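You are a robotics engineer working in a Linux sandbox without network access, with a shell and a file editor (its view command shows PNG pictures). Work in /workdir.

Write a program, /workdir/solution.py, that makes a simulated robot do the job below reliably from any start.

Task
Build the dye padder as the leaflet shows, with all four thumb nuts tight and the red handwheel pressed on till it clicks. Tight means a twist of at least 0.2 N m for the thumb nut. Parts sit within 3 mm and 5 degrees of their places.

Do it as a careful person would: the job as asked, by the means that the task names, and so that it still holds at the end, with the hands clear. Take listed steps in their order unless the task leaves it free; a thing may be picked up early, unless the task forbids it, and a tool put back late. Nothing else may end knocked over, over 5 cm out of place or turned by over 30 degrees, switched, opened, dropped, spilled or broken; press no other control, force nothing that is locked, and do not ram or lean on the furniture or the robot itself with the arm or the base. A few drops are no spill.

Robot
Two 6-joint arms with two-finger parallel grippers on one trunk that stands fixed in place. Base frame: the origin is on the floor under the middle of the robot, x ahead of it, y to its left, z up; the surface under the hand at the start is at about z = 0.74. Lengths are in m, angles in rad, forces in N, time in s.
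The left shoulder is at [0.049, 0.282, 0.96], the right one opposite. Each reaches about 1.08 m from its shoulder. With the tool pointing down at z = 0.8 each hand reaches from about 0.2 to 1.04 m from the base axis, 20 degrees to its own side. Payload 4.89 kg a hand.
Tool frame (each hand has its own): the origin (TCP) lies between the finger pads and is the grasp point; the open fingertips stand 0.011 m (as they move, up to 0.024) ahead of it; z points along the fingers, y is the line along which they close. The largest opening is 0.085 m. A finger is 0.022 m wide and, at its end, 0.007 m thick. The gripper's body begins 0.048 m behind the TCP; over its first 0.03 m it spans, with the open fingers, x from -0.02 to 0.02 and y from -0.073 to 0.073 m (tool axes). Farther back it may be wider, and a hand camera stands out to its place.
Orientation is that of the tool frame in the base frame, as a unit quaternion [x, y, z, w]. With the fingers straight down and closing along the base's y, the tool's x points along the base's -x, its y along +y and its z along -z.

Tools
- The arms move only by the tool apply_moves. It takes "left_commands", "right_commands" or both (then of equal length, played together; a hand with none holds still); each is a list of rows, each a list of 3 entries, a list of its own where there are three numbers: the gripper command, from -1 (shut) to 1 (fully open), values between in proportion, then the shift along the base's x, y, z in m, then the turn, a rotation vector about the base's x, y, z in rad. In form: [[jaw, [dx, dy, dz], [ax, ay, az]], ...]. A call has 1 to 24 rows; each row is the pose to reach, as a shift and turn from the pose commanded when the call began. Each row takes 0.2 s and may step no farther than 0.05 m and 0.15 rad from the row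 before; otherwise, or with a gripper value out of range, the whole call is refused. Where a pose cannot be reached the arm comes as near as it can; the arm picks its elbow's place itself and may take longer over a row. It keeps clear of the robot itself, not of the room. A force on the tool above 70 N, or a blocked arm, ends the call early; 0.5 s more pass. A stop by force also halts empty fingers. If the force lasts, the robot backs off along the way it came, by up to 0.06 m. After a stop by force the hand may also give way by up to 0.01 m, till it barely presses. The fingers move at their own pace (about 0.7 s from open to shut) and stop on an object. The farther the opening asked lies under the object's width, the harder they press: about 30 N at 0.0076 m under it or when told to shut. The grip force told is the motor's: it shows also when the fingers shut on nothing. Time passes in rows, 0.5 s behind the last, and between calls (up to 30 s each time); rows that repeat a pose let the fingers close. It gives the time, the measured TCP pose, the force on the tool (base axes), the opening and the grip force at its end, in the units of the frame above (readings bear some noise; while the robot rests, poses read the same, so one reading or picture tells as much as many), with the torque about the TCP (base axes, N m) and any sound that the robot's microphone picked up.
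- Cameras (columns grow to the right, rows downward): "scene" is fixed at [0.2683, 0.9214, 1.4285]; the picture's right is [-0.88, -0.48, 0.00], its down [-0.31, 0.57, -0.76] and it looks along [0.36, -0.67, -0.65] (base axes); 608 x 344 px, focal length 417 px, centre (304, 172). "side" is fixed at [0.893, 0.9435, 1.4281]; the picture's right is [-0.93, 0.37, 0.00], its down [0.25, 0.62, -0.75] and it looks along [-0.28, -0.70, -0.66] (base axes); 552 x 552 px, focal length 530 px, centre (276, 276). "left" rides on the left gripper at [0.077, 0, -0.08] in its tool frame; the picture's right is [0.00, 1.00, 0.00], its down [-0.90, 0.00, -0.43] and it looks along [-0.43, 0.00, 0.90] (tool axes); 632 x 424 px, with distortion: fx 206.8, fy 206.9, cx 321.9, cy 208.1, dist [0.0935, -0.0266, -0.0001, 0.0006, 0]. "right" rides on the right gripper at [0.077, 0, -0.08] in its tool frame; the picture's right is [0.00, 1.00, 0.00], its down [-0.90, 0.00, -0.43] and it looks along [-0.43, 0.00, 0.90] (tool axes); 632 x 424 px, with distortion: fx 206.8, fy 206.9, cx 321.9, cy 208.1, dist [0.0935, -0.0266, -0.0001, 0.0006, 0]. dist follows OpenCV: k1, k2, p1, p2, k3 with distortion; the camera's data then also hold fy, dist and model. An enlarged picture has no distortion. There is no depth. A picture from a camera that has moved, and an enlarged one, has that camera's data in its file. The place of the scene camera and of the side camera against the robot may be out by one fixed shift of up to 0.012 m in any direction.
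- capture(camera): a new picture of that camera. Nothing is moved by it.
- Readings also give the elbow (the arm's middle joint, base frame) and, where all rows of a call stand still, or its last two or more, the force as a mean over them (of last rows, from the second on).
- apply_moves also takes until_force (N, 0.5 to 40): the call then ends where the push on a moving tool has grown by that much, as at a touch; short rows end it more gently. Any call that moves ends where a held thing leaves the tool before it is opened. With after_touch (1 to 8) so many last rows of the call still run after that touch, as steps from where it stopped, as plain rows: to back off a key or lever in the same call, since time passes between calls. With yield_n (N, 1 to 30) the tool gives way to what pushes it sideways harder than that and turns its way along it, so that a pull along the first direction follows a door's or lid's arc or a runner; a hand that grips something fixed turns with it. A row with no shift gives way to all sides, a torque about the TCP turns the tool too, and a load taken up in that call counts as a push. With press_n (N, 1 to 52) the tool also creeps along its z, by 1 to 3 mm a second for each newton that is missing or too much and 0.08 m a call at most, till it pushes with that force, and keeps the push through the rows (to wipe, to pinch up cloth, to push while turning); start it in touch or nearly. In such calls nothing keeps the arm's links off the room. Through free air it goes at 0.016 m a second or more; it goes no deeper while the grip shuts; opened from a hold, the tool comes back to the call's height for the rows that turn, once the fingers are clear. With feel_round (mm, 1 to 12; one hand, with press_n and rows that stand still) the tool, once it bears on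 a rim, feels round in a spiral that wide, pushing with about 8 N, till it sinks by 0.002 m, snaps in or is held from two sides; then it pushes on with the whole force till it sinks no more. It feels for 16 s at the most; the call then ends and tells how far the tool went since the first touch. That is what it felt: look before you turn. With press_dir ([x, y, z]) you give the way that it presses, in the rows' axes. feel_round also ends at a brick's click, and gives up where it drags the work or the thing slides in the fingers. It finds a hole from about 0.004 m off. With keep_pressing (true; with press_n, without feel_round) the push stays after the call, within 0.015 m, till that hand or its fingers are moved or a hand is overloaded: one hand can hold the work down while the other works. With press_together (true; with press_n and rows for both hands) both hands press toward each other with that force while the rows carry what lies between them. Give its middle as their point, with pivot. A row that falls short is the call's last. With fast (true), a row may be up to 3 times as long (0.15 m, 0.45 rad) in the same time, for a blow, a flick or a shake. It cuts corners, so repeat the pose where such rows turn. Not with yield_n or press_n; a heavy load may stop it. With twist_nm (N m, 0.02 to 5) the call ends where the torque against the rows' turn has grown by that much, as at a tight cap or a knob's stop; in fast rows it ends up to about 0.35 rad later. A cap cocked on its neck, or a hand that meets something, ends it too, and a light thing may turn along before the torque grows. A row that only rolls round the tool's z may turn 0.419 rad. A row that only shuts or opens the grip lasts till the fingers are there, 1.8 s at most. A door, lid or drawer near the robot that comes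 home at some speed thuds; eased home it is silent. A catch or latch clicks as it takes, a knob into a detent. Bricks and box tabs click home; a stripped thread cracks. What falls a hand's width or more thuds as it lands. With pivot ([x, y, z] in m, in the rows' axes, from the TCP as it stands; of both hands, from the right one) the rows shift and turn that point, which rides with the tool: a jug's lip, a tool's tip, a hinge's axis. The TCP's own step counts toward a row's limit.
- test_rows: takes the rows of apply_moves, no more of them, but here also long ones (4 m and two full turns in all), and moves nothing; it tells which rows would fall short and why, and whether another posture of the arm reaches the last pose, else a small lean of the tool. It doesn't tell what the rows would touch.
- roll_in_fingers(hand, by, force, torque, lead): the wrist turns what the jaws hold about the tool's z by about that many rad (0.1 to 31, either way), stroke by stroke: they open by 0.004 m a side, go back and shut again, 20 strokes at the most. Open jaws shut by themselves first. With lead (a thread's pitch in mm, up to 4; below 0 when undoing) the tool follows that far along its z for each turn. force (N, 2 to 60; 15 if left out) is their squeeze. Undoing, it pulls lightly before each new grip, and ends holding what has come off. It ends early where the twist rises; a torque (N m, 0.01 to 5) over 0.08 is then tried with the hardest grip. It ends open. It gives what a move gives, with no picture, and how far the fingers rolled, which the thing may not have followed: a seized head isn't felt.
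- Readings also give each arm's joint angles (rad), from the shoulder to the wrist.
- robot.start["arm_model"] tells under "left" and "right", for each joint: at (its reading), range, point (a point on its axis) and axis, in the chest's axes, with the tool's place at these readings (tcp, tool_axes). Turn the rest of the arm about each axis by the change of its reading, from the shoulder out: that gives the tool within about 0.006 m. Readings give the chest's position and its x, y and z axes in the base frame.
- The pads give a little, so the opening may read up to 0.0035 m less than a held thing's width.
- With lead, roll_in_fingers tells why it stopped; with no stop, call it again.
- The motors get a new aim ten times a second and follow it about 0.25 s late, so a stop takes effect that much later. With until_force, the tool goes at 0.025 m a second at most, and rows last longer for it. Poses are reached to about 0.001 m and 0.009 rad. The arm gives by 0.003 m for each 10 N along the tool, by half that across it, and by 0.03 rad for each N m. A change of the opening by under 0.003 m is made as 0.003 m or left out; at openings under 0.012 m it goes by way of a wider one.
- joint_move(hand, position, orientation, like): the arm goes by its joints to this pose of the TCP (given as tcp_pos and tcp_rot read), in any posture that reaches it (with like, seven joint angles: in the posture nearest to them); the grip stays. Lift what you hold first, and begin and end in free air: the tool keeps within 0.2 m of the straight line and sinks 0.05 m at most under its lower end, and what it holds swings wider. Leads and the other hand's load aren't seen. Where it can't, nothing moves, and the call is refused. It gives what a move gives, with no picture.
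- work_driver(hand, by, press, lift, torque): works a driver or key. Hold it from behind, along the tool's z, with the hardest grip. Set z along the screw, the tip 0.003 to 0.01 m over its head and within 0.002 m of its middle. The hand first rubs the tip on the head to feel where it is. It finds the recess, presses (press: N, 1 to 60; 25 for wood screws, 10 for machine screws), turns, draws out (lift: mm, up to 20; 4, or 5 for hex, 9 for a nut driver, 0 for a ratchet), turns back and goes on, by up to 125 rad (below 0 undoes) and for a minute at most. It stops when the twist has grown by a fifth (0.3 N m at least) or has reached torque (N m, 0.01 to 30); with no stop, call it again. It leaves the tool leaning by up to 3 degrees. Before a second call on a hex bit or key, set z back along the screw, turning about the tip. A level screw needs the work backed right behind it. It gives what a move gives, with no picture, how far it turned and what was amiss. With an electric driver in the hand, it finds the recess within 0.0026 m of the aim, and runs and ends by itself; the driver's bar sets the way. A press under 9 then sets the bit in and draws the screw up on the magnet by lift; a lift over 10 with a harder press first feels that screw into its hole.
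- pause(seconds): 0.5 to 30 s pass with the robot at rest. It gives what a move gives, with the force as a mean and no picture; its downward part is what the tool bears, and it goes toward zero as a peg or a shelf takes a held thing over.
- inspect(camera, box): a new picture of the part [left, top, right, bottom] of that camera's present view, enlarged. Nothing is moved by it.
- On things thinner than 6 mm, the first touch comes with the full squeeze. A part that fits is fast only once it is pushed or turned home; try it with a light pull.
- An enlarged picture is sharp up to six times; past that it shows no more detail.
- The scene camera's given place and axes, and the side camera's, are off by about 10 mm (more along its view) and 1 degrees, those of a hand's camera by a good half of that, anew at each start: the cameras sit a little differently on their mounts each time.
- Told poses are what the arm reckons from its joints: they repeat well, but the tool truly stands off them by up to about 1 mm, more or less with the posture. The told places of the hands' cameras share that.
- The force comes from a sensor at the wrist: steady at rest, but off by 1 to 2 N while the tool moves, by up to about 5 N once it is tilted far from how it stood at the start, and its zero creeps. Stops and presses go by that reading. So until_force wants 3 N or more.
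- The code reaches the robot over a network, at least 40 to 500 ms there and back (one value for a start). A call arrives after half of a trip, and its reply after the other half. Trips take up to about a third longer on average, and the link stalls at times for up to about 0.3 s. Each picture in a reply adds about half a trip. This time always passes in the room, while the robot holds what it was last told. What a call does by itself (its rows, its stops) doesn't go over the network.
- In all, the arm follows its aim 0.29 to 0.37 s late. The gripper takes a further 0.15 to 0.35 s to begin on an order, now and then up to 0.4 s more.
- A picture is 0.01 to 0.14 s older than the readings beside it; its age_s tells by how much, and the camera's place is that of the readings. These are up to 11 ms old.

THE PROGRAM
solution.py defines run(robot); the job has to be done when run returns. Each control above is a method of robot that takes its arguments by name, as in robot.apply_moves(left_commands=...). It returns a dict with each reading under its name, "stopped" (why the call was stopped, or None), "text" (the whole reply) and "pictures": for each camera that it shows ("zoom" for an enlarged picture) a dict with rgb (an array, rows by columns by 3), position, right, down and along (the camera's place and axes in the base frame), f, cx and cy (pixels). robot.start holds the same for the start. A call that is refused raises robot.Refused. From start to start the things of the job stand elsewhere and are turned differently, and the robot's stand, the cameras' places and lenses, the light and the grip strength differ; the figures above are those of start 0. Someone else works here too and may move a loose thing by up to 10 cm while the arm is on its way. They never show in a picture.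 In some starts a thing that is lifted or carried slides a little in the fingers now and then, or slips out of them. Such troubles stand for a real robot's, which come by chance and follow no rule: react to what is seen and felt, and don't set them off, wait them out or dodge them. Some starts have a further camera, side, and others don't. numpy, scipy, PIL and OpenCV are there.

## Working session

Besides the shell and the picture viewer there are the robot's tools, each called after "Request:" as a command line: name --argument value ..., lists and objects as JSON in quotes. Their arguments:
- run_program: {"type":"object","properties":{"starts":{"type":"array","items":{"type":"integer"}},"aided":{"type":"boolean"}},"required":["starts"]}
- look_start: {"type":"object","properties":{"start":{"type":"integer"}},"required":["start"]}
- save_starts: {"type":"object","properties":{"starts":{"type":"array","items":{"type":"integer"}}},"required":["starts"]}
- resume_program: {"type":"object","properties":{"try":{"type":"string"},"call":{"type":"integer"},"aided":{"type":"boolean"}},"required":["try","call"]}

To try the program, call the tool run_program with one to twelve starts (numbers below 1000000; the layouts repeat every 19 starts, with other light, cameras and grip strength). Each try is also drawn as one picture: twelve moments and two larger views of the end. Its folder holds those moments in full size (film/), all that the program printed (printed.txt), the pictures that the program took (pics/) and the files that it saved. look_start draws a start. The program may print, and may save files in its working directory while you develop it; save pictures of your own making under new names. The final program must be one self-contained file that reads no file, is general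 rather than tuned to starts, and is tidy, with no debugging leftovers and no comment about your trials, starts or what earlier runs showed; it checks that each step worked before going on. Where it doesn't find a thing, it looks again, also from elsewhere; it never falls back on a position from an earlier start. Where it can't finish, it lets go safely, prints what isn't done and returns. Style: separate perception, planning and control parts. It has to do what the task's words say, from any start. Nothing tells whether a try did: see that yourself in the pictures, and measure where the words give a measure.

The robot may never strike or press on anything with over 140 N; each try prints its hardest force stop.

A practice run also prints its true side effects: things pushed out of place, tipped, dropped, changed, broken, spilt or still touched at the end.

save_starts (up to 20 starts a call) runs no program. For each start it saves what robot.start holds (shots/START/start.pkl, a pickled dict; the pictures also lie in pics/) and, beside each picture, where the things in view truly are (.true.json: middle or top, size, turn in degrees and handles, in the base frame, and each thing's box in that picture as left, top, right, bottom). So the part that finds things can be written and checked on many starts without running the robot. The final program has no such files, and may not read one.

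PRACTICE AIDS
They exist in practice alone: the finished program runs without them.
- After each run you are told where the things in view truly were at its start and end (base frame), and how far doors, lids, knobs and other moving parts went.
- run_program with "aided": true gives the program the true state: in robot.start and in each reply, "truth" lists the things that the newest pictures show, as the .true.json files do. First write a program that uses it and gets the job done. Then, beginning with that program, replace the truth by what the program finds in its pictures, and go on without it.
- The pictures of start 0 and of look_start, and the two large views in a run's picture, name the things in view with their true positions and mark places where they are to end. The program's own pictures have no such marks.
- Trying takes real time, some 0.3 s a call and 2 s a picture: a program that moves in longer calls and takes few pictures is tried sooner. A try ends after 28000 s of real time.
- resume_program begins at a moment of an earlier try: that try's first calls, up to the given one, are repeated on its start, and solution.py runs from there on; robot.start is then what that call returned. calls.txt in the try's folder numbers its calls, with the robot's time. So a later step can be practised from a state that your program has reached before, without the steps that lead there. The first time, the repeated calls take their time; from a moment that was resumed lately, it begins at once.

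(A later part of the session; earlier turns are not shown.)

```bash
cd /workdir; ls; wc -l src/*; cat src/00_head.py src/10_geometry.py src/15_shapes.py src/20_robot.py
```

```text
cal006.pkl
cal007.pkl
cal008.pkl
cal009.pkl
dev.py
exp
heights.pkl
lib.py
mont.py
old
pics
runs
sets.pkl
shots
solution.py
src
start0
t2.py
t3.py
t7.py
t8.py
t9.py
v
   22 src/00_head.py
   88 src/10_geometry.py
  105 src/15_shapes.py
   21 src/20_robot.py
   83 src/25_parts.py
  104 src/30_pictures.py
   92 src/35_fit.py
  250 src/38_find.py
  765 total
"""Builds the dye padder of the leaflet with a two-armed robot.

Parts of this file: geometry, models of the things, perception, planning, control, the job.
Lengths are in m, angles in rad, forces in N. A pose is a 4 x 4 matrix in the robot's base frame.
"""
import itertools

import cv2
import numpy as np
from scipy import fft, ndimage
from scipy.optimize import least_squares
from scipy.spatial.transform import Rotation

MM = 0.001
TABLE_Z = 0.74
EX, EY, EZ = np.eye(3)


class Trouble(Exception):
    """A step did not work out."""


# ---------------------------------------------------------------------------------------------
# Geometry
# ---------------------------------------------------------------------------------------------

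DOWN = np.diag([-1.0, 1.0, -1.0])


def unit(v):
    v = np.asarray(v, float)
    return v / np.maximum(np.linalg.norm(v, axis=-1, keepdims=True), 1e-12)


def dot(a, b):
    return np.sum(a * b, axis=-1)


def wrap(angle):
    return (angle + np.pi) % (2 * np.pi) - np.pi


def rot(vector):
    return cv2.Rodrigues(np.asarray(vector, float))[0]


def rotvec(matrix):
    return Rotation.from_matrix(matrix[:3, :3]).as_rotvec()


def pose(position=(0, 0, 0), axes=None):
    T = np.eye(4)
    T[:3, 3] = position
    if axes is not None:
        T[:3, :3] = axes
    return T


def inverse(T):
    return pose(-T[:3, :3].T @ T[:3, 3], T[:3, :3].T)


def apply(T, points):
    return np.asarray(points, float) @ T[:3, :3].T + T[:3, 3]


def shifted(T, shift):
    return pose(T[:3, 3] + shift, T[:3, :3])


def nudged(T, step):
    """T shifted by step[:3] and turned about its own origin by step[3:], both in the base's axes."""
    return pose(T[:3, 3] + step[:3], rot(step[3:]) @ T[:3, :3])


def difference(A, B):
    """The step that nudges A to B."""
    return np.r_[B[:3, 3] - A[:3, 3], rotvec(B[:3, :3] @ A[:3, :3].T)]


def angle_between(a, b):
    return np.arctan2(np.linalg.norm(np.cross(a, b)), np.dot(a, b))


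def turn_onto(a, b):
    """The rotation vector of the shortest turn from direction a to direction b."""
    axis = np.cross(a, b)
    if np.linalg.norm(axis) < 1e-9 and np.dot(a, b) < 0:
        axis = np.cross(a, EX if abs(a[0]) < 0.9 else EY)
    return unit(axis) * angle_between(a, b)


def heading(v):
    return np.arctan2(v[1], v[0])


def level(angle):
    return np.array([np.cos(angle), np.sin(angle), 0.0])


def tool_pose(position, yaw=0.0, lean=(0, 0, 0)):
    """The tool pointing down, turned by yaw and then leant by a rotation vector."""
    return pose(position, rot(lean) @ rot(yaw * EZ) @ DOWN)


def lean_and_yaw(T):
    lean = turn_onto(-EZ, T[:3, 2])
    return lean, heading(rot(-lean) @ -T[:3, 0])




def box(x, y, z):
    """A box between the given bounds, in mm."""
    bounds = np.sort([x, y, z], axis=1) * MM
    return np.r_[bounds.mean(1), np.ptp(bounds, axis=1) / 2, 0]


def rod(radius, z, x=0, y=0):
    """A cylinder along z between the given heights, in mm."""
    return np.r_[np.array([x, y, np.mean(z), radius, radius, np.ptp(z) / 2]) * MM, 1]


class Solids:
    """A union of boxes and cylinders that lie along the axes of one frame."""

    def __init__(self, solids):
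        solids = np.reshape(solids, (-1, 7))
        self.centres, self.halves, self.round = solids[:, :3], solids[:, 3:6], solids[:, 6] > 0

    def distance(self, points):
        nearest = np.full(points.shape[:-1], np.inf)
        for centre, half, is_round in zip(self.centres, self.halves, self.round):
            x, y, z = (np.abs(points[..., k] - centre[k]) for k in range(3))
            out = [np.hypot(x, y) - half[0], z - half[2]] if is_round else [x - half[0], y - half[1], z - half[2]]
            inside = np.minimum(np.max(out, axis=0), 0)
            nearest = np.minimum(nearest, np.sqrt(sum(np.maximum(d, 0) ** 2 for d in out)) + inside)
        return nearest

    def hides(self, points, eye, grow):
        """Which points cannot be seen from eye when all solids are grown by that much."""
        start, way, half = points[:, None] - self.centres, (eye - points)[:, None] + 1e-9, self.halves + grow
        first, second = (-half - start) / way, (half - start) / way
        enter, leave = np.minimum(first, second).max(-1), np.maximum(first, second).min(-1)
        a, b = (way[..., :2] ** 2).sum(-1), (start * way)[..., :2].sum(-1)
        root = np.sqrt(np.maximum(b * b - a * ((start[..., :2] ** 2).sum(-1) - half[:, 0] ** 2), 0))
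        enter = np.where(self.round, np.maximum(enter, (-b - root) / a), enter)
        leave = np.where(self.round, np.minimum(leave, (-b + root) / a), leave)
        return np.any((leave > enter) & (leave > 0) & (enter < 1), axis=1)

    def edges(self, spacing):
        """Points on all edges, each with the normals of the two faces that meet there."""
        rows = []
        for centre, half, is_round in zip(self.centres, self.halves, self.round):
            if is_round:
                for angle in np.linspace(0, 2 * np.pi, max(12, int(2 * np.pi * half[0] / spacing)), endpoint=False):
                    rows += [(centre + half * (level(angle) + end), level(angle), end) for end in (EZ, -EZ)]
                continue
            for (along, a, b), i, j in itertools.product(((EX, EY, EZ), (EY, EZ, EX), (EZ, EX, EY)), (-1, 1), (-1, 1)):
                rows += [(centre + half * (t * along + i * a + j * b), i * a, j * b)
                         for t in spread(2 * half @ along, spacing)]
        return np.reshape(rows, (-1, 3, 3))


def spread(length, spacing):
    """Evenly spread places between -1 and 1, about spacing apart on that length."""
    count = max(1, round(length / spacing))
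    return (2 * np.arange(count) + 1) / count - 1


class Shape(Solids):
    """Solids with holes, and the lines by which they show in a picture."""

    def __init__(self, solids, holes=(), spacing=3, chamfer=0.0):
        super().__init__(solids)
        self.holes, self.chamfer = Solids(holes), chamfer * MM
        low, high = (self.centres - self.halves).min(0), (self.centres + self.halves).max(0)
        self.middle, self.half = (low + high) / 2, (high - low) / 2
        self.corners = np.array(list(itertools.product(*zip(low, high))))
        self.radius = np.linalg.norm(self.corners, axis=1).max()
        edges = np.concatenate([self.edges(spacing * MM), self.holes.edges(spacing * MM) * [[1], [-1], [1]]])
        filled = sum(self.contains(edges[:, 0] + 0.2 * MM * (i * edges[:, 1] + j * edges[:, 2])).astype(int)
                     for i in (-1, 1) for j in (-1, 1))
        self.hull = edges[filled == 1, 0]
        self.lines, self.convex = edges[filled % 2 == 1], filled[filled % 2 == 1] == 1
        self.cores = np.reshape([(*(centre + t * half[2] * EZ), half[0])
                                 for centre, half in zip(self.centres[self.round], self.halves[self.round])
                                 for t in spread(2 * half[2], spacing * MM)], (-1, 4))

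    def contains(self, points):
        return (self.distance(points) < 0) & (self.holes.distance(points) > 0)

    def outline(self, eye):
        """The edge points seen from eye, the ways across the edges, and which of them part the thing from behind."""
        points, first, second = self.lines.transpose(1, 0, 2)
        sight = unit(eye - points)
        along = np.cross(first, second)
        across = unit(np.cross(along, sight))
        across *= np.where(dot(across, first + second) < 0, -1, 1)[:, None]
        facing = np.stack([dot(first, sight), dot(second, sight)])
        border = self.convex & (facing.min(0) < 0)
        bulge = border * np.abs(dot(across, first - second))
        points = points + (self.convex * self.chamfer / 2)[:, None] * (bulge[:, None] * across - first - second)
        usable = (facing.max(0) > 0.1) & (np.abs(dot(along, sight)) < 0.95)
        rows = [(points[usable], across[usable], border[usable])]

        towards = (eye - self.cores[:, :3]) * [1, 1, 0]
        share = np.minimum(self.cores[:, 3] / (np.linalg.norm(towards, axis=1) + 1e-9), 1)[:, None]
        usable = np.abs(unit(eye - self.cores[:, :3])[:, 2]) < 0.97
        for side in (-1, 1):
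            across = share * unit(towards) + side * np.sqrt(1 - share ** 2) * np.cross(EZ, unit(towards))
            rows.append(((self.cores[:, :3] + self.cores[:, 3:] * across)[usable], across[usable], usable[usable]))
        points, across, border = (np.concatenate(column) for column in zip(*rows))
        seen = ~self.hides(points, eye, -0.2 * MM - self.chamfer)
        return points[seen], across[seen], border[seen]


# ---------------------------------------------------------------------------------------------
# Models: the robot
# ---------------------------------------------------------------------------------------------

FULL_OPENING = 0.0853
CAMERA_MOUNT = pose([0.077, 0, -0.08], np.array([[0, 1, 0], [-0.9026, 0, -0.4305], [-0.4305, 0, 0.9026]]).T)


def tip_ahead(opening):
    """How far the fingertips stand ahead of the TCP."""
    return np.sqrt(0.0575 ** 2 - (0.037 - (FULL_OPENING - opening) / 2) ** 2) - 0.033


def finger_solids(opening):
    half, tip = opening / 2 / MM, tip_ahead(opening) / MM
    return Solids([solid for side in (-1, 1) for solid in (
        box((-11, 11), (side * half, side * (half + 7)), (tip - 38, tip)),
        box((-11, 11), (side * (half + 6), side * (half + 14)), (tip - 42, tip - 7)),
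        box((-19, 19), (side * (half + 1), side * (half + 30)), (tip - 60, tip - 38)))])
```

```bash
cd /workdir; cat src/25_parts.py src/30_pictures.py
```

```text
# ---------------------------------------------------------------------------------------------
# Models: the padder's parts
# ---------------------------------------------------------------------------------------------

FREE = np.array([0.05, 0.05, 0.05, 1, 1, 1])
FLAT = np.array([0.05, 0.05, 0.0003, 0.001, 0.001, 1])


class Kind:
    """One sort of thing: its shape, the ways it can lie, its colour and the half turns that leave it the same."""

    def __init__(self, name, shape, rests, colour=None, alike=(), is_round=False, leeway=FREE):
        self.name, self.shape, self.rests, self.colour, self.is_round = name, shape, rests, colour, is_round
        self.leeway = leeway
        self.alike = [np.eye(4)] + [pose(axes=rot(np.pi * axis)) for axis in alike]


class Thing:
    """A thing at a pose. A fit adds how well it matched the pictures and which part of its outline was seen."""

    def __init__(self, kind, place):
        self.kind, self.pose, self.score, self.seen = kind, place, 0.0, 0.0

    @property
    def position(self):
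        return self.pose[:3, 3]

    def hull(self):
        return apply(self.pose, self.kind.shape.hull)

    def is_near(self, point, distance):
        return np.linalg.norm(point - self.position) < distance + self.kind.shape.radius

    def distance(self, points):
        return self.kind.shape.distance(apply(inverse(self.pose), points))


def block_shape(height, notch_below, notch_above):
    top = height / 2
    return Shape([box((-10, 10), (-40, -5.5), (-top, top)), box((-10, 10), (5.5, 40), (-top, top)),
                  box((-10, 10), (-6, 6), (5 * notch_below - top, top - 5 * notch_above))],
                 [rod(4.8, (-top, top), y=y) for y in (-28, 28)], chamfer=0.5)


def roller_shape(long_end):
    return Shape([rod(20, (-64, 64)), rod(8, (-74, 74)), rod(5, (-97, long_end))], spacing=4, chamfer=0.3)


UPRIGHT, ON_SIDE, ON_END, UPSIDE_DOWN = np.eye(3), rot(np.pi / 2 * EY), rot(np.pi / 2 * EX), rot(np.pi * EY)
BLOCK_RESTS = [UPRIGHT, ON_SIDE, UPSIDE_DOWN, ON_END]
POST_X, POST_GAP, ROLLER_Y, POST_TOP, PLATE = 85, 28, 17.5, 140, 12
POSTS = [(x, ROLLER_Y + y) for x in (-POST_X, POST_X) for y in (-POST_GAP, POST_GAP)]
SEAT_Y = -29

BASE = Kind("base", Shape(
    [box((-103, 103), (-77.5, 77.5), (0, PLATE))]
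    + [box((-50, 50), y, (PLATE, PLATE + 3)) for y in ((53, 58), (-71, -66))]
    + [box((side * 75, side * 80), (-58, -35), (PLATE, PLATE + 3)) for side in (-1, 1)]
    + [rod(4, (PLATE, POST_TOP), x, y) for x, y in POSTS], spacing=6), [UPRIGHT], leeway=FLAT)
TRAY = Kind("tray", Shape([box((-135, 135), (-140, 140), (0, 8))], spacing=12), [UPRIGHT], alike=[EZ], leeway=FLAT)
TROUGH = Kind("trough", Shape(
    [box((-73, 73), (-58, 58), (-12, -9))]
    + [solid for side in (-1, 1) for solid in (
        box((-73, 73), (side * 55, side * 58), (-9, 12)), box((side * 70, side * 73), (-58, 58), (-9, 12)),
        box((side * 58, side * 70), (SEAT_Y - 10.5, SEAT_Y - 6.5), (-9, 9)),
        box((side * 58, side * 70), (SEAT_Y + 6.5, SEAT_Y + 10.5), (-9, 9)),
        box((side * 58, side * 70), (SEAT_Y - 6.5, SEAT_Y + 6.5), (-9, -3)))], spacing=6), [UPRIGHT], "yellow")
BAR = Kind("dip bar", Shape([rod(6, (-68, 68))], spacing=4), [ON_SIDE], None, [EX], True)
BOTTOM_BLOCK = Kind("bottom block", block_shape(36, False, True), BLOCK_RESTS, "black", [EZ])
DOUBLE_BLOCK = Kind("double block", block_shape(40, True, True), [UPRIGHT, ON_SIDE, ON_END], "blue", [EX, EY, EZ])
CAP_BLOCK = Kind("cap block", block_shape(18, True, False), BLOCK_RESTS, "green", [EZ])
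BLACK_ROLLER = Kind("black roller", roller_shape(118), [ON_SIDE], "black", [], True)
ORANGE_ROLLER = Kind("orange roller", roller_shape(97), [ON_SIDE], "orange", [EX], True)
BUFFER = Kind("spring buffer", Shape([rod(9, (-10, 10))], [rod(5, (-10, 10))], 2, 0.5),
              [UPRIGHT, ON_SIDE], "yellow", [EX], True)
NUT = Kind("thumb nut", Shape([rod(12.8, (-5, 5)), rod(8, (-9, -5))], [rod(5, (-9, 5))], 2, 0.5),
           [UPRIGHT, ON_SIDE, UPSIDE_DOWN, rot(0.8 * EY)], "yellow", [], True)
WHEEL = Kind("handwheel", Shape([rod(27.5, (-6, 6)), rod(11, (-20, -6))], [rod(5.2, (-20, -6))], 3, 1.0),
             [UPRIGHT, ON_SIDE, UPSIDE_DOWN, rot(0.68 * EY)], "red", [], True)
COUNTS = {TROUGH: 1, BAR: 1, BOTTOM_BLOCK: 2, BLACK_ROLLER: 1, DOUBLE_BLOCK: 2, ORANGE_ROLLER: 1, CAP_BLOCK: 2,
          BUFFER: 4, NUT: 4, WHEEL: 1}


# ---------------------------------------------------------------------------------------------
# Perception: pictures and the hand cameras' true mounts
# ---------------------------------------------------------------------------------------------

class Picture:
    """An enlarged, undistorted picture of a hand camera."""

    def __init__(self, data, mount, white, opening):
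        self.rgb, self.white = data["rgb"], white
        self.f = data["f"]
        self.lens = np.array([[self.f, 0, data["cx"] - 0.5], [0, self.f, data["cy"] - 0.5], [0, 0, 1]])
        axes = Rotation.from_matrix(np.c_[data["right"], data["down"], data["along"]]).as_matrix()
        self.tool = pose(data["position"], axes) @ inverse(CAMERA_MOUNT)
        self.opening = opening
        self.camera = self.tool @ mount
        self.eye = self.camera[:3, 3]
        self.matrix = self.lens @ inverse(self.camera)[:3]
        self.size = self.rgb.shape[1::-1]

    def project(self, points):
        q = points @ self.matrix[:, :3].T + self.matrix[:, 3]
        return q[..., :2] / np.maximum(q[..., 2:], 1e-3)

    def covers(self, pixels, margin=0):
        return np.all((pixels >= margin) & (pixels <= np.subtract(self.size, 1 + margin)), axis=-1)

    def rays(self, pixels):
        return unit(np.c_[pixels, np.ones(len(pixels))] @ np.linalg.inv(self.matrix[:, :3]).T)

    def colour_share(self, colour):
        tones = cv2.resize(self.rgb, None, fx=0.5, fy=0.5, interpolation=cv2.INTER_AREA) / self.white.astype(np.float32)
        return cv2.resize(colour_share(tones, colour).astype(np.float32), self.size)

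    def plan_view(self, image, corner, cell, shape):
        """An image of this picture, laid on the level plane through corner: rows go along x, columns along y."""
        to_pixels = self.matrix @ np.array([[0, cell, corner[0]], [cell, 0, corner[1]], [0, 0, corner[2]], [0, 0, 1]])
        return cv2.warpPerspective(image, to_pixels, shape[::-1], flags=cv2.INTER_LINEAR | cv2.WARP_INVERSE_MAP,
                                   borderMode=cv2.BORDER_REPLICATE), \
            cv2.warpPerspective(np.ones(image.shape[:2], np.uint8), to_pixels, shape[::-1],
                                flags=cv2.INTER_NEAREST | cv2.WARP_INVERSE_MAP) > 0


def grain(image, fine, coarse):
    """The fine pattern of an image, without its shading."""
    grey = np.log(cv2.cvtColor(image, cv2.COLOR_RGB2GRAY).astype(np.float32) + 20)
    return cv2.GaussianBlur(grey, (0, 0), fine) - cv2.GaussianBlur(grey, (0, 0), coarse)


def match_patches(first, second, half=20, reach=26):
    """Places in one plan view and the places where they are found again in another."""
    (a, a_seen), (b, b_seen) = first, second
    a_seen = ndimage.minimum_filter(a_seen, 2 * half + 9, mode="constant")
    b_seen = ndimage.minimum_filter(b_seen, 2 * half + 29, mode="constant")
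    wide, pairs = half + reach, []
    for i, j in itertools.product(range(wide, len(a) - wide, 24), repeat=2):
        if not (a_seen[i, j] and b_seen[i, j]):
            continue
        likeness = cv2.matchTemplate(b[i - wide:i + wide + 1, j - wide:j + wide + 1],
                                     a[i - half:i + half + 1, j - half:j + half + 1], cv2.TM_CCOEFF_NORMED)
        _, best, _, (col, row) = cv2.minMaxLoc(likeness)
        if best < 0.45 or min(row, col) < 3 or max(row, col) > 2 * reach - 3:
            continue
        q = likeness[row - 1:row + 2, col - 1:col + 2]
        mixed = (q[2, 2] + q[0, 0] - q[0, 2] - q[2, 0]) / 4
        bend = -np.array([[q[2, 1] + q[0, 1] - 2 * best, mixed], [mixed, q[1, 2] + q[1, 0] - 2 * best]])
        weak, strong = np.linalg.eigvalsh(bend)
        if weak > 0.25 * strong:
            rest = np.linalg.solve(bend, [(q[2, 1] - q[0, 1]) / 2, (q[1, 2] - q[1, 0]) / 2])
            pairs.append([[i, j], [i + row - reach + rest[0], j + col - reach + rest[1]]])
    return np.array(pairs, float).reshape(-1, 2, 2)


def find_mount(pictures, middle):
    """The camera's place on the tool at which the table's grain falls alike in all pictures, or None."""
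    cell, count = 0.7 * MM, 760
    corner = np.r_[middle[:2] - cell * count / 2, TABLE_Z]
    views = [p.plan_view(p.rgb, corner, cell, (count, count)) for p in pictures]
    views = [(grain(image, 1, 8), seen) for image, seen in views]
    owners, rays = [], []
    for pair in itertools.combinations(range(len(pictures)), 2):
        spots = corner + np.insert(match_patches(views[pair[0]], views[pair[1]]) * cell, 2, 0, axis=2)
        rays.append(np.stack([(spots[:, k] - pictures[n].eye) @ pictures[n].camera[:3, :3]
                              for k, n in enumerate(pair)], axis=1))
        owners += [pair] * len(spots)
    if len(owners) < 300:
        return None
    rays, owners = np.concatenate(rays), np.array(owners)
    told = np.array([p.camera for p in pictures])

    def gaps(x):
        cameras = (told @ pose(x[:3], rot(x[3:6])))[owners]
        ways, eyes = np.einsum("nkij,nkj->nki", cameras[..., :3, :3], rays), cameras[..., :3, 3]
        spots = eyes + ways * (TABLE_Z + x[6] - eyes[..., 2:]) / ways[..., 2:]
        return (spots[:, 0] - spots[:, 1])[:, :2]

    x, leeway = np.zeros(7), np.r_[[0.01] * 3, [0.02] * 3, 0.001]
    for scale in np.array([8, 4, 2, 1, 0.6, 0.4, 0.4]) * MM:
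        weight = 1 / (1 + (gaps(x) ** 2).sum(1, keepdims=True) / scale ** 2) / (0.004)
        x = least_squares(lambda x: np.r_[(gaps(x) * weight).ravel(), x / leeway], x, x_scale=MM, max_nfev=4).x
    if np.sum(np.linalg.norm(gaps(x), axis=1) < 0.6 * MM) < 250:
        return None
    return inverse(pictures[0].tool) @ told[0] @ pose(x[:3], rot(x[3:6]))
```

```bash
cd /workdir; cat src/35_fit.py src/38_find.py
```

```text
# ---------------------------------------------------------------------------------------------
# Perception: fitting a shape to the edges in pictures
# ---------------------------------------------------------------------------------------------

HUES = {"yellow": (-105, -63), "orange": (-63, -25), "red": (-25, 25), "blue": (100, 160), "green": (-178, -125)}


def ramp(value, zero, one):
    return np.clip((value - zero) / (one - zero), 0, 1)


def colour_share(tones, colour):
    """How surely each tone (the table's being white) is of that colour, from 0 to 1."""
    red, green, blue = np.moveaxis(np.log(tones + 0.02), -1, 0)
    a, b = red - green, blue - green
    if colour == "black":
        return ramp(np.maximum(green, red), np.log(0.66), np.log(0.52)) * ramp(np.hypot(a, b), 0.3, 0.2)
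    hue, (low, high) = np.degrees(np.arctan2(b, a)), HUES[colour]
    return ramp(np.hypot(a, b), 0.2, 0.35) * ramp(np.minimum(hue - low, high - hue), -3, 3)


def visible_outline(picture, thing, screens):
    """The thing's outline in the base frame, without what the fingers and the screening things hide."""
    points, across, border = thing.kind.shape.outline(apply(inverse(thing.pose), picture.eye))
    points, across = apply(thing.pose, points), across @ thing.pose[:3, :3].T
    seen = np.flatnonzero(picture.covers(picture.project(points), 4))
    in_picture, starts = len(seen), points + 3 * MM * unit(picture.eye - points)
    sight = thing.position - picture.eye
    hiders = [(finger_solids(picture.opening), picture.tool)]
    for other in screens:
        offset = other.position - picture.eye
        if other is not thing and np.linalg.norm(offset - np.clip(offset @ sight / (sight @ sight), 0, 1) * sight) \
                < other.kind.shape.radius + thing.kind.shape.radius:
            hiders.append((other.kind.shape, other.pose))
    for solids, frame in hiders:
        back = inverse(frame)
        seen = seen[~solids.hides(apply(back, starts[seen]), apply(back, picture.eye), 0.8 * MM)]
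    return points[seen], across[seen], border[seen], in_picture


def trace_edges(picture, thing, reach, screens):
    """For each outline point: the picture's edges on a short line across it, by offset and strength."""
    points, across, border, in_picture = visible_outline(picture, thing, screens)
    if len(points) < 3:
        return None
    pixel = np.linalg.norm(points - picture.eye, axis=1).mean() / picture.f
    step = max(0.8 * pixel, reach / 7)
    along = np.cross(across, unit(points - picture.eye))
    spots = (points[:, None, None] + np.arange(-9, 10)[:, None, None] * step * across[:, None, None]
             + np.array([-1.5, 0, 1.5])[:, None] * step * along[:, None, None])
    pixels = picture.project(spots).astype(np.float32).reshape(len(points), -1, 2)
    tones = cv2.remap(picture.rgb, pixels, None, cv2.INTER_LINEAR, borderMode=cv2.BORDER_REPLICATE)
    tones = tones.reshape(len(points), -1, 3, 3).mean(2) / picture.white
    slope = np.linalg.norm(tones[:, 2:] - tones[:, :-2], axis=2) / (tones.mean((1, 2))[:, None] + 0.25)
    before, peak, after = slope[:, :-2], slope[:, 1:-1], slope[:, 2:]
    offsets = step * (np.arange(-7, 8) + np.clip((after - before) / (4 * peak - 2 * (before + after) + 1e-9), -1, 1))
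    strength = (peak >= before) * (peak > after) * np.maximum(peak - 0.02, 0) / (peak + 0.08)
    if thing.kind.colour:
        share = colour_share(tones, thing.kind.colour)
        inner, outer = share[:, :-4], share[:, 4:]
        strength *= 0.25 + 0.75 * np.where(border[:, None], inner * (1 - 0.4 * outer), 0.6 * np.maximum(inner, outer))
    return points, across, offsets, strength, np.full(len(points), np.hypot(0.5 * pixel, 0.25 * MM)), [in_picture]


def fit(thing, pictures, screens=(), reaches=(6, 3, 1.5), leeway=FREE, axes=np.eye(3)):
    """The thing moved to where its outline lies on the pictures' edges, with a score from 0 to 1 for the match.

    leeway tells how far it may shift along and turn about the given axes; reaches are in mm.
    """
    found = Thing(thing.kind, thing.pose)
    prior = np.kron(np.eye(2), axes.T) / leeway[:, None]
    for reach in np.multiply(reaches, MM):
        traces = [t for t in (trace_edges(p, found, reach, screens) for p in pictures) if t]
        if not traces:
            return Thing(thing.kind, thing.pose)
        points, across, offsets, strength, blur, in_picture = (np.concatenate(column) for column in zip(*traces))
        levers = np.c_[across, np.cross(points - found.position, across)]
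        drift, step, rows = difference(thing.pose, found.pose), np.zeros(6), np.arange(len(points))
        for window in np.array([0.7, 0.5, 0.35, 0.25, 0.2]) * reach:
            width = np.maximum(window, 1.2 * blur)
            match = strength * np.exp(-0.5 * ((offsets - (levers @ step)[:, None]) / width[:, None]) ** 2)
            best = match.argmax(1)
            weight = match[rows, best] / (4 * np.hypot(blur, window / 2) ** 2)
            step = np.linalg.solve(levers.T @ (levers * weight[:, None]) + prior.T @ prior,
                                   levers.T @ (weight * offsets[rows, best]) - prior.T @ prior @ drift)
        found.pose = nudged(found.pose, step)
    miss = (offsets - (levers @ step)[:, None]) / (1.5 * blur[:, None])
    found.score = np.sum((ramp(strength, 0, 0.45) * np.exp(-0.5 * miss ** 2)).max(1)) / (len(points) + 5)
    found.seen = len(points) / in_picture.sum()
    return found


# ---------------------------------------------------------------------------------------------
# Perception: finding things on the table
# ---------------------------------------------------------------------------------------------

MAP_CORNER, MAP_CELL, MAP_SHAPE = np.array([0.15, -0.6, TABLE_Z]), 2.5 * MM, (400, 620)
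MAP_POINTS = MAP_CORNER + MAP_CELL * np.moveaxis(np.indices(MAP_SHAPE + (1,))[..., 0], 0, -1)
GOOD_SCORE = 0.5
LEAFLET_HEIGHT = 0.275


def map_cells(points):
    cells = np.rint((points[..., :2] - MAP_CORNER[:2]) / MAP_CELL).astype(int)
    return np.clip(cells[..., 0], 0, MAP_SHAPE[0] - 1), np.clip(cells[..., 1], 0, MAP_SHAPE[1] - 1)


def stereo_points(first, second):
    """Points on what two pictures show whose cameras stood side by side along y."""
    first, second = sorted((first, second), key=lambda p: p.eye[1])
    cell, shape = 1.25 * MM, (480, 760)
    corner = np.r_[first.eye[:2] - [0.15, 0.45], TABLE_Z]
    (a, a_seen), (b, b_seen) = (p.plan_view(p.rgb, corner, cell, shape) for p in (first, second))
    a, b = (np.clip(128 + 900 * grain(image, 0.7, 6), 0, 255).astype(np.uint8) for image in (a, b))
    matcher = cv2.StereoSGBM_create(-64, 240, 7, P1=400, P2=3200, disp12MaxDiff=1, preFilterCap=31, uniquenessRatio=12,
                                    speckleWindowSize=60, speckleRange=1, mode=cv2.STEREO_SGBM_MODE_SGBM_3WAY)
    slip = matcher.compute(a, b) / 16
    i, j = np.nonzero((slip > -50) & a_seen)
    shared = b_seen[i, np.clip(np.rint(j - slip[i, j]).astype(int), 0, shape[1] - 1)]
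    i, j = i[shared], j[shared]
    ground = corner + cell * np.c_[i, j, 0 * i]
    rise = slip[i, j] * cell / (second.eye[1] - first.eye[1] + slip[i, j] * cell)
    return ground + (first.eye - ground) * rise[:, None]


def height_map(pairs):
    """The height of each map cell that at least two pairs of pictures agree on; zero where they do not."""
    layers = np.zeros((len(pairs),) + MAP_SHAPE, np.float32)
    for layer, pair in zip(layers, pairs):
        points = stereo_points(*pair)
        np.maximum.at(layer, map_cells(points), points[:, 2])
    layers = -np.sort(-layers, axis=0)
    return np.take_along_axis(layers, np.maximum((layers > 0).sum(0) // 2, 1)[None], axis=0)[0]


def best_views(pictures, point, count=6):
    """A few of the pictures that show the point, from ways as different as can be."""
    pictures = [p for p in pictures if p.covers(p.project(point), 10)]
    sights = np.reshape([unit(p.eye - point) for p in pictures], (-1, 3))
    chosen = list(np.argsort(-sights[:, 2])[:1])
    while len(chosen) < min(count, len(pictures)):
        chosen.append(np.argmin((sights @ sights[chosen].T).max(1) - 0.1 * sights[:, 2]))
    return [pictures[n] for n in dict.fromkeys(chosen)]


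def colour_votes(pictures, shares, corner, shape):
    """For each map cell from corner on: the part of the pictures showing it that have the colour there."""
    total, count = np.zeros(shape, np.float32), np.zeros(shape, np.float32)
    for picture, share in zip(pictures, shares):
        values, seen = picture.plan_view(share, corner, MAP_CELL, shape)
        total += values * seen
        count += seen
    return total / np.maximum(count, 2)


def guesses(kind, votes, corner):
    """For each way that the kind can lie: its best pose in a block of votes, and how well that fills them."""
    lines = kind.shape.lines[kind.shape.convex]
    lines = lines[::max(1, len(lines) // 70)]
    outward = unit(lines[:, 1] + lines[:, 2])
    probes = np.r_[lines[:, 0] - 2.5 * MM * outward, lines[:, 0] + 3.5 * MM * outward]
    sign = np.repeat([1.0, -1.0], len(lines)) / len(lines)
    pad = int(kind.shape.radius / MAP_CELL) + 4
    padded = np.pad(votes, pad)
    strides = np.array(padded.strides) // padded.itemsize
    found = []
    for rest in kind.rests:
        height = -(kind.shape.hull @ rest[2]).min()
        solid = ndimage.uniform_filter(votes[:, :, int(height / MAP_CELL):][:, :, :4].max(2), 5)
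        depth = ndimage.distance_transform_edt(solid > 0.5)
        spots = np.argwhere((depth > 0) & (depth >= min(0.7 * depth.max(), depth.max() - 1)))
        spots = spots[::max(1, len(spots) // 150)]
        if not len(spots):
            continue
        cells = np.concatenate([np.c_[spots, np.full(len(spots), round(height / MAP_CELL) + up)] for up in (0, 2, 3)])
        upright = kind.is_round and abs(rest[2, 2]) > 0.99
        options = []
        for yaw in np.linspace(0, 2 * np.pi, 1 if upright else max(12, int(kind.shape.radius / MM)), endpoint=False):
            turn = rot(yaw * EZ) @ rest
            offsets = np.rint(probes @ turn.T / MAP_CELL).astype(int) @ strides
            fill = padded.ravel()[((cells + pad) @ strides)[:, None] + offsets] @ sign
            options.append((fill.max(), Thing(kind, pose(corner + MAP_CELL * cells[fill.argmax()], turn))))
        found.append(max(options, key=lambda option: option[0]))
    return found


def both_ways(thing):
    """The thing as it is and, unless that looks the same, turned half round the vertical."""
    turned = Thing(thing.kind, nudged(thing.pose, np.r_[0, 0, 0, np.pi * EZ]))
    return [thing] if misfit(turned, thing.pose)[1] < 0.3 else [thing, turned]


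def misfit(thing, place):
    """How far and by what angle a thing is off a pose, counting poses that look the same as one."""
    options = [thing.pose @ alike for alike in thing.kind.alike]
    angles = [angle_between(T[:3, 2], place[:3, 2]) if thing.kind.is_round else np.linalg.norm(difference(T, place)[3:])
              for T in options]
    return np.linalg.norm(thing.position - place[:3, 3]), min(angles)


def is_possible(thing, others):
    """Whether the thing rests near the table, in full view, without reaching into it or into another thing."""
    points = thing.hull()
    if not TABLE_Z - 4 * MM < points[:, 2].min() < TABLE_Z + 30 * MM or thing.seen < 0.35:
        return False
    return all(min(other.distance(points).min(), thing.distance(other.hull()).min()) > -3.5 * MM
               for other in others if other.is_near(thing.position, thing.kind.shape.radius))


def explain_blob(kinds, votes, corner, pictures, screens):
    """The things that make up one patch of colour, taken out of its votes one after the other."""
    points = corner + MAP_CELL * np.moveaxis(np.indices(votes.shape), 0, -1)
    found = []
    for _ in range(5):
        area = np.sum(votes.max(2) > 0.5) * MAP_CELL ** 2
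        options = [option for kind in kinds if area > np.prod(np.sort(kind.shape.half)[::2])
                   for option in guesses(kind, votes, corner)]
        enough = max([0.15] + [0.6 * fill for fill, _ in options])
        fits = [fit(way, best_views(pictures, way.position), screens + found)
                for fill, guess in options if fill > enough for way in both_ways(guess)]
        fits = [thing for thing in fits if thing.score > GOOD_SCORE and is_possible(thing, screens + found)]
        if not fits:
            break
        found.append(max(fits, key=lambda thing: thing.score + 3 * thing.kind.shape.radius))
        shape = found[-1].kind.shape
        taken = np.all(np.abs(apply(inverse(found[-1].pose), points) - shape.middle) < shape.half + 4 * MM, axis=-1)
        votes = votes * ~taken.any(2, keepdims=True)
    return found


def find_coloured(kinds, pictures, region, screens):
    """Things of the given kinds, all of one colour, within a region of the map."""
    shares = [p.colour_share(kinds[0].colour) for p in pictures]
    seeds = np.max([colour_votes(pictures, shares, MAP_CORNER + up * MM * EZ, MAP_SHAPE) for up in (12, 30)], axis=0)
    labels, _ = ndimage.label(ndimage.binary_dilation(ndimage.binary_opening((seeds > 0.6) & region), iterations=3))
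    found = []
    for number, window in enumerate(ndimage.find_objects(labels), 1):
        inside, corner = labels[window] == number, MAP_POINTS[window][0, 0]
        near = [n for n, p in enumerate(pictures) if p.covers(p.project(MAP_POINTS[window][::4, ::4])).any()]
        votes = np.stack([colour_votes([pictures[n] for n in near], [shares[n] for n in near],
                                       corner + up * MAP_CELL * EZ, inside.shape) for up in range(38)], axis=2)
        found += explain_blob(kinds, ramp(votes, 0.4, 0.9) * inside[..., None], corner, pictures, screens + found)
    return found


def edge_field(pictures, height):
    """For each map cell at that height: the strength of its edge, with twice the edge's angle as its phase."""
    total, count = np.zeros(MAP_SHAPE + (2,), np.float32), np.zeros(MAP_SHAPE, np.float32)
    for picture in pictures:
        covered = np.argwhere(picture.covers(picture.project(MAP_POINTS[::8, ::8] + height * EZ))) * 8
        if len(covered) < 50:
            continue
        window = tuple(slice(low, high) for low, high in zip(covered.min(0), covered.max(0)))
        rows, columns = count[window].shape
        grey = np.log(cv2.cvtColor(picture.rgb, cv2.COLOR_RGB2GRAY).astype(np.float32) + 20)
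        view, seen = picture.plan_view(grey, MAP_POINTS[window][0, 0] + [-MAP_CELL / 4, -MAP_CELL / 4, height],
                                       MAP_CELL / 2, (2 * rows, 2 * columns))
        x, y = cv2.Sobel(view, -1, 0, 1, scale=0.25), cv2.Sobel(view, -1, 1, 0, scale=0.25)
        field = np.dstack([x * x - y * y, 2 * x * y]) / (x * x + y * y + 0.06 ** 2)[..., None]
        total[window] += cv2.resize(field, (columns, rows), interpolation=cv2.INTER_AREA) * seen[::2, ::2, None]
        count[window] += seen[::2, ::2]
    return cv2.GaussianBlur(total / np.maximum(count, 2)[..., None], (0, 0), 0.7).view(np.complex64)[..., 0]


def find_by_edges(kind, height, pictures, region, screens, tries):
    """Things of a kind without a colour of its own that lie level, with their outline that high over the table."""
    rest = kind.rests[0]
    points, across, _ = kind.shape.outline(10 * rest[2])
    points, across = points @ rest.T, across @ rest.T
    top = np.median(points[:, 2])
    points, across = (column[np.abs(points[:, 2] - top) < 7 * MM] for column in (points, across))
    spectrum = fft.fft2(edge_field(pictures, height))
    best, best_yaw = np.zeros(MAP_SHAPE, np.float32), np.zeros(MAP_SHAPE)
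    sweep = np.pi if len(kind.alike) > 1 else 2 * np.pi
    for yaw in np.arange(0, sweep, 3 * MM / np.linalg.norm(points[:, :2], axis=1).max()):
        cells = np.rint(points @ rot(yaw * EZ).T / MAP_CELL).astype(int)
        template = np.zeros(MAP_SHAPE, np.complex64)
        template[cells[:, 0], cells[:, 1]] = np.exp(2j * (np.arctan2(across[:, 1], across[:, 0]) + yaw))
        likeness = fft.ifft2(spectrum * fft.fft2(template).conj()).real
        best_yaw[likeness > best] = yaw
        best = np.maximum(best, likeness)
    best *= region
    peaks = np.argwhere((best == ndimage.maximum_filter(best, 7)) & (best > 0))
    fits = []
    for i, j in sorted(peaks.tolist(), key=lambda cell: -best[tuple(cell)])[:tries]:
        guess = Thing(kind, pose(MAP_POINTS[i, j] + (height - top) * EZ, rot(best_yaw[i, j] * EZ) @ rest))
        views = best_views(pictures, guess.position, 8)
        fits += [fit(way, views, screens, (5, 3, 2), kind.leeway) for way in both_ways(guess)]
    found = []
    for thing in sorted(fits, key=lambda thing: -thing.score):
        if thing.score > GOOD_SCORE and is_possible(thing, screens + found):
            found.append(thing)
    return found


def find_leaflet(heights):
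    """The heights of the leaflet's board and of the room behind it; zero elsewhere."""
    tall = heights > TABLE_Z + 0.055
    labels, count = ndimage.label(ndimage.binary_closing(tall, iterations=2))
    widths = [window[1].stop - window[1].start for window in ndimage.find_objects(labels)]
    if not count or max(widths) * MAP_CELL < 0.25:
        return np.zeros(MAP_SHAPE)
    board = tall & (labels == 1 + np.argmax(widths))
    x, y, z = *MAP_POINTS[board][:, :2].T, heights[board] - TABLE_Z
    plane = least_squares(lambda c: c[0] + c[1] * y + c[2] * z - x, [x.min(), 0, 0.5], loss="cauchy", f_scale=2 * MM)
    left, right = np.percentile(y[np.abs(plane.fun) < 3 * MM], [99.5, 0.5])
    rise = (MAP_POINTS[..., 0] - plane.x[0] - plane.x[1] * MAP_POINTS[..., 1]) / plane.x[2]
    behind = (rise > 0) & (np.abs(MAP_POINTS[..., 1] - (left + right) / 2) < (left - right) / 2 + 5 * MM)
    return behind * (TABLE_Z + np.minimum(rise, LEAFLET_HEIGHT))


def table_top(heights):
    """The map cells that the table covers."""
    labels, _ = ndimage.label(ndimage.binary_opening(np.abs(heights - TABLE_Z) < 4 * MM, iterations=2))
    sizes = np.bincount(labels.ravel())
    bare = (labels > 0) & (sizes[labels] * MAP_CELL ** 2 > 0.02)
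    if not bare.any():
        raise Trouble("the table is not to be seen")
    outline = cv2.convexHull(cv2.findNonZero(bare.astype(np.uint8)))
    return cv2.fillConvexPoly(np.zeros(MAP_SHAPE, np.uint8), outline, 1) > 0


def find_parts(kinds, pictures, region, known):
    """The parts of those kinds that lie in the region, beside the known things."""
    found = []
    for colour in dict.fromkeys(kind.colour for kind in kinds if kind.colour):
        found += find_coloured([kind for kind in COUNTS if kind.colour == colour], pictures, region, known + found)
    if BAR in kinds:
        clear = region & ~footprint([t for t in known + found if t.kind not in (TRAY, BASE, TROUGH)], 4 * MM)
        found += [thing for height in (0.014, 0.006) for thing in find_by_edges(BAR, height, pictures, clear, known + found, 12)]
    return sorted(found, key=lambda thing: -thing.score)


def footprint(things, margin=0.0):
    """The map cells under the things."""
    covered = np.zeros(MAP_SHAPE, np.uint8)
    for thing in things:
        cells = np.column_stack(map_cells(thing.hull())[::-1]).astype(np.int32)
        cv2.fillConvexPoly(covered, cv2.convexHull(cells), 1)
    return cv2.distanceTransform(1 - covered, cv2.DIST_L2, 5) * MAP_CELL <= margin
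```

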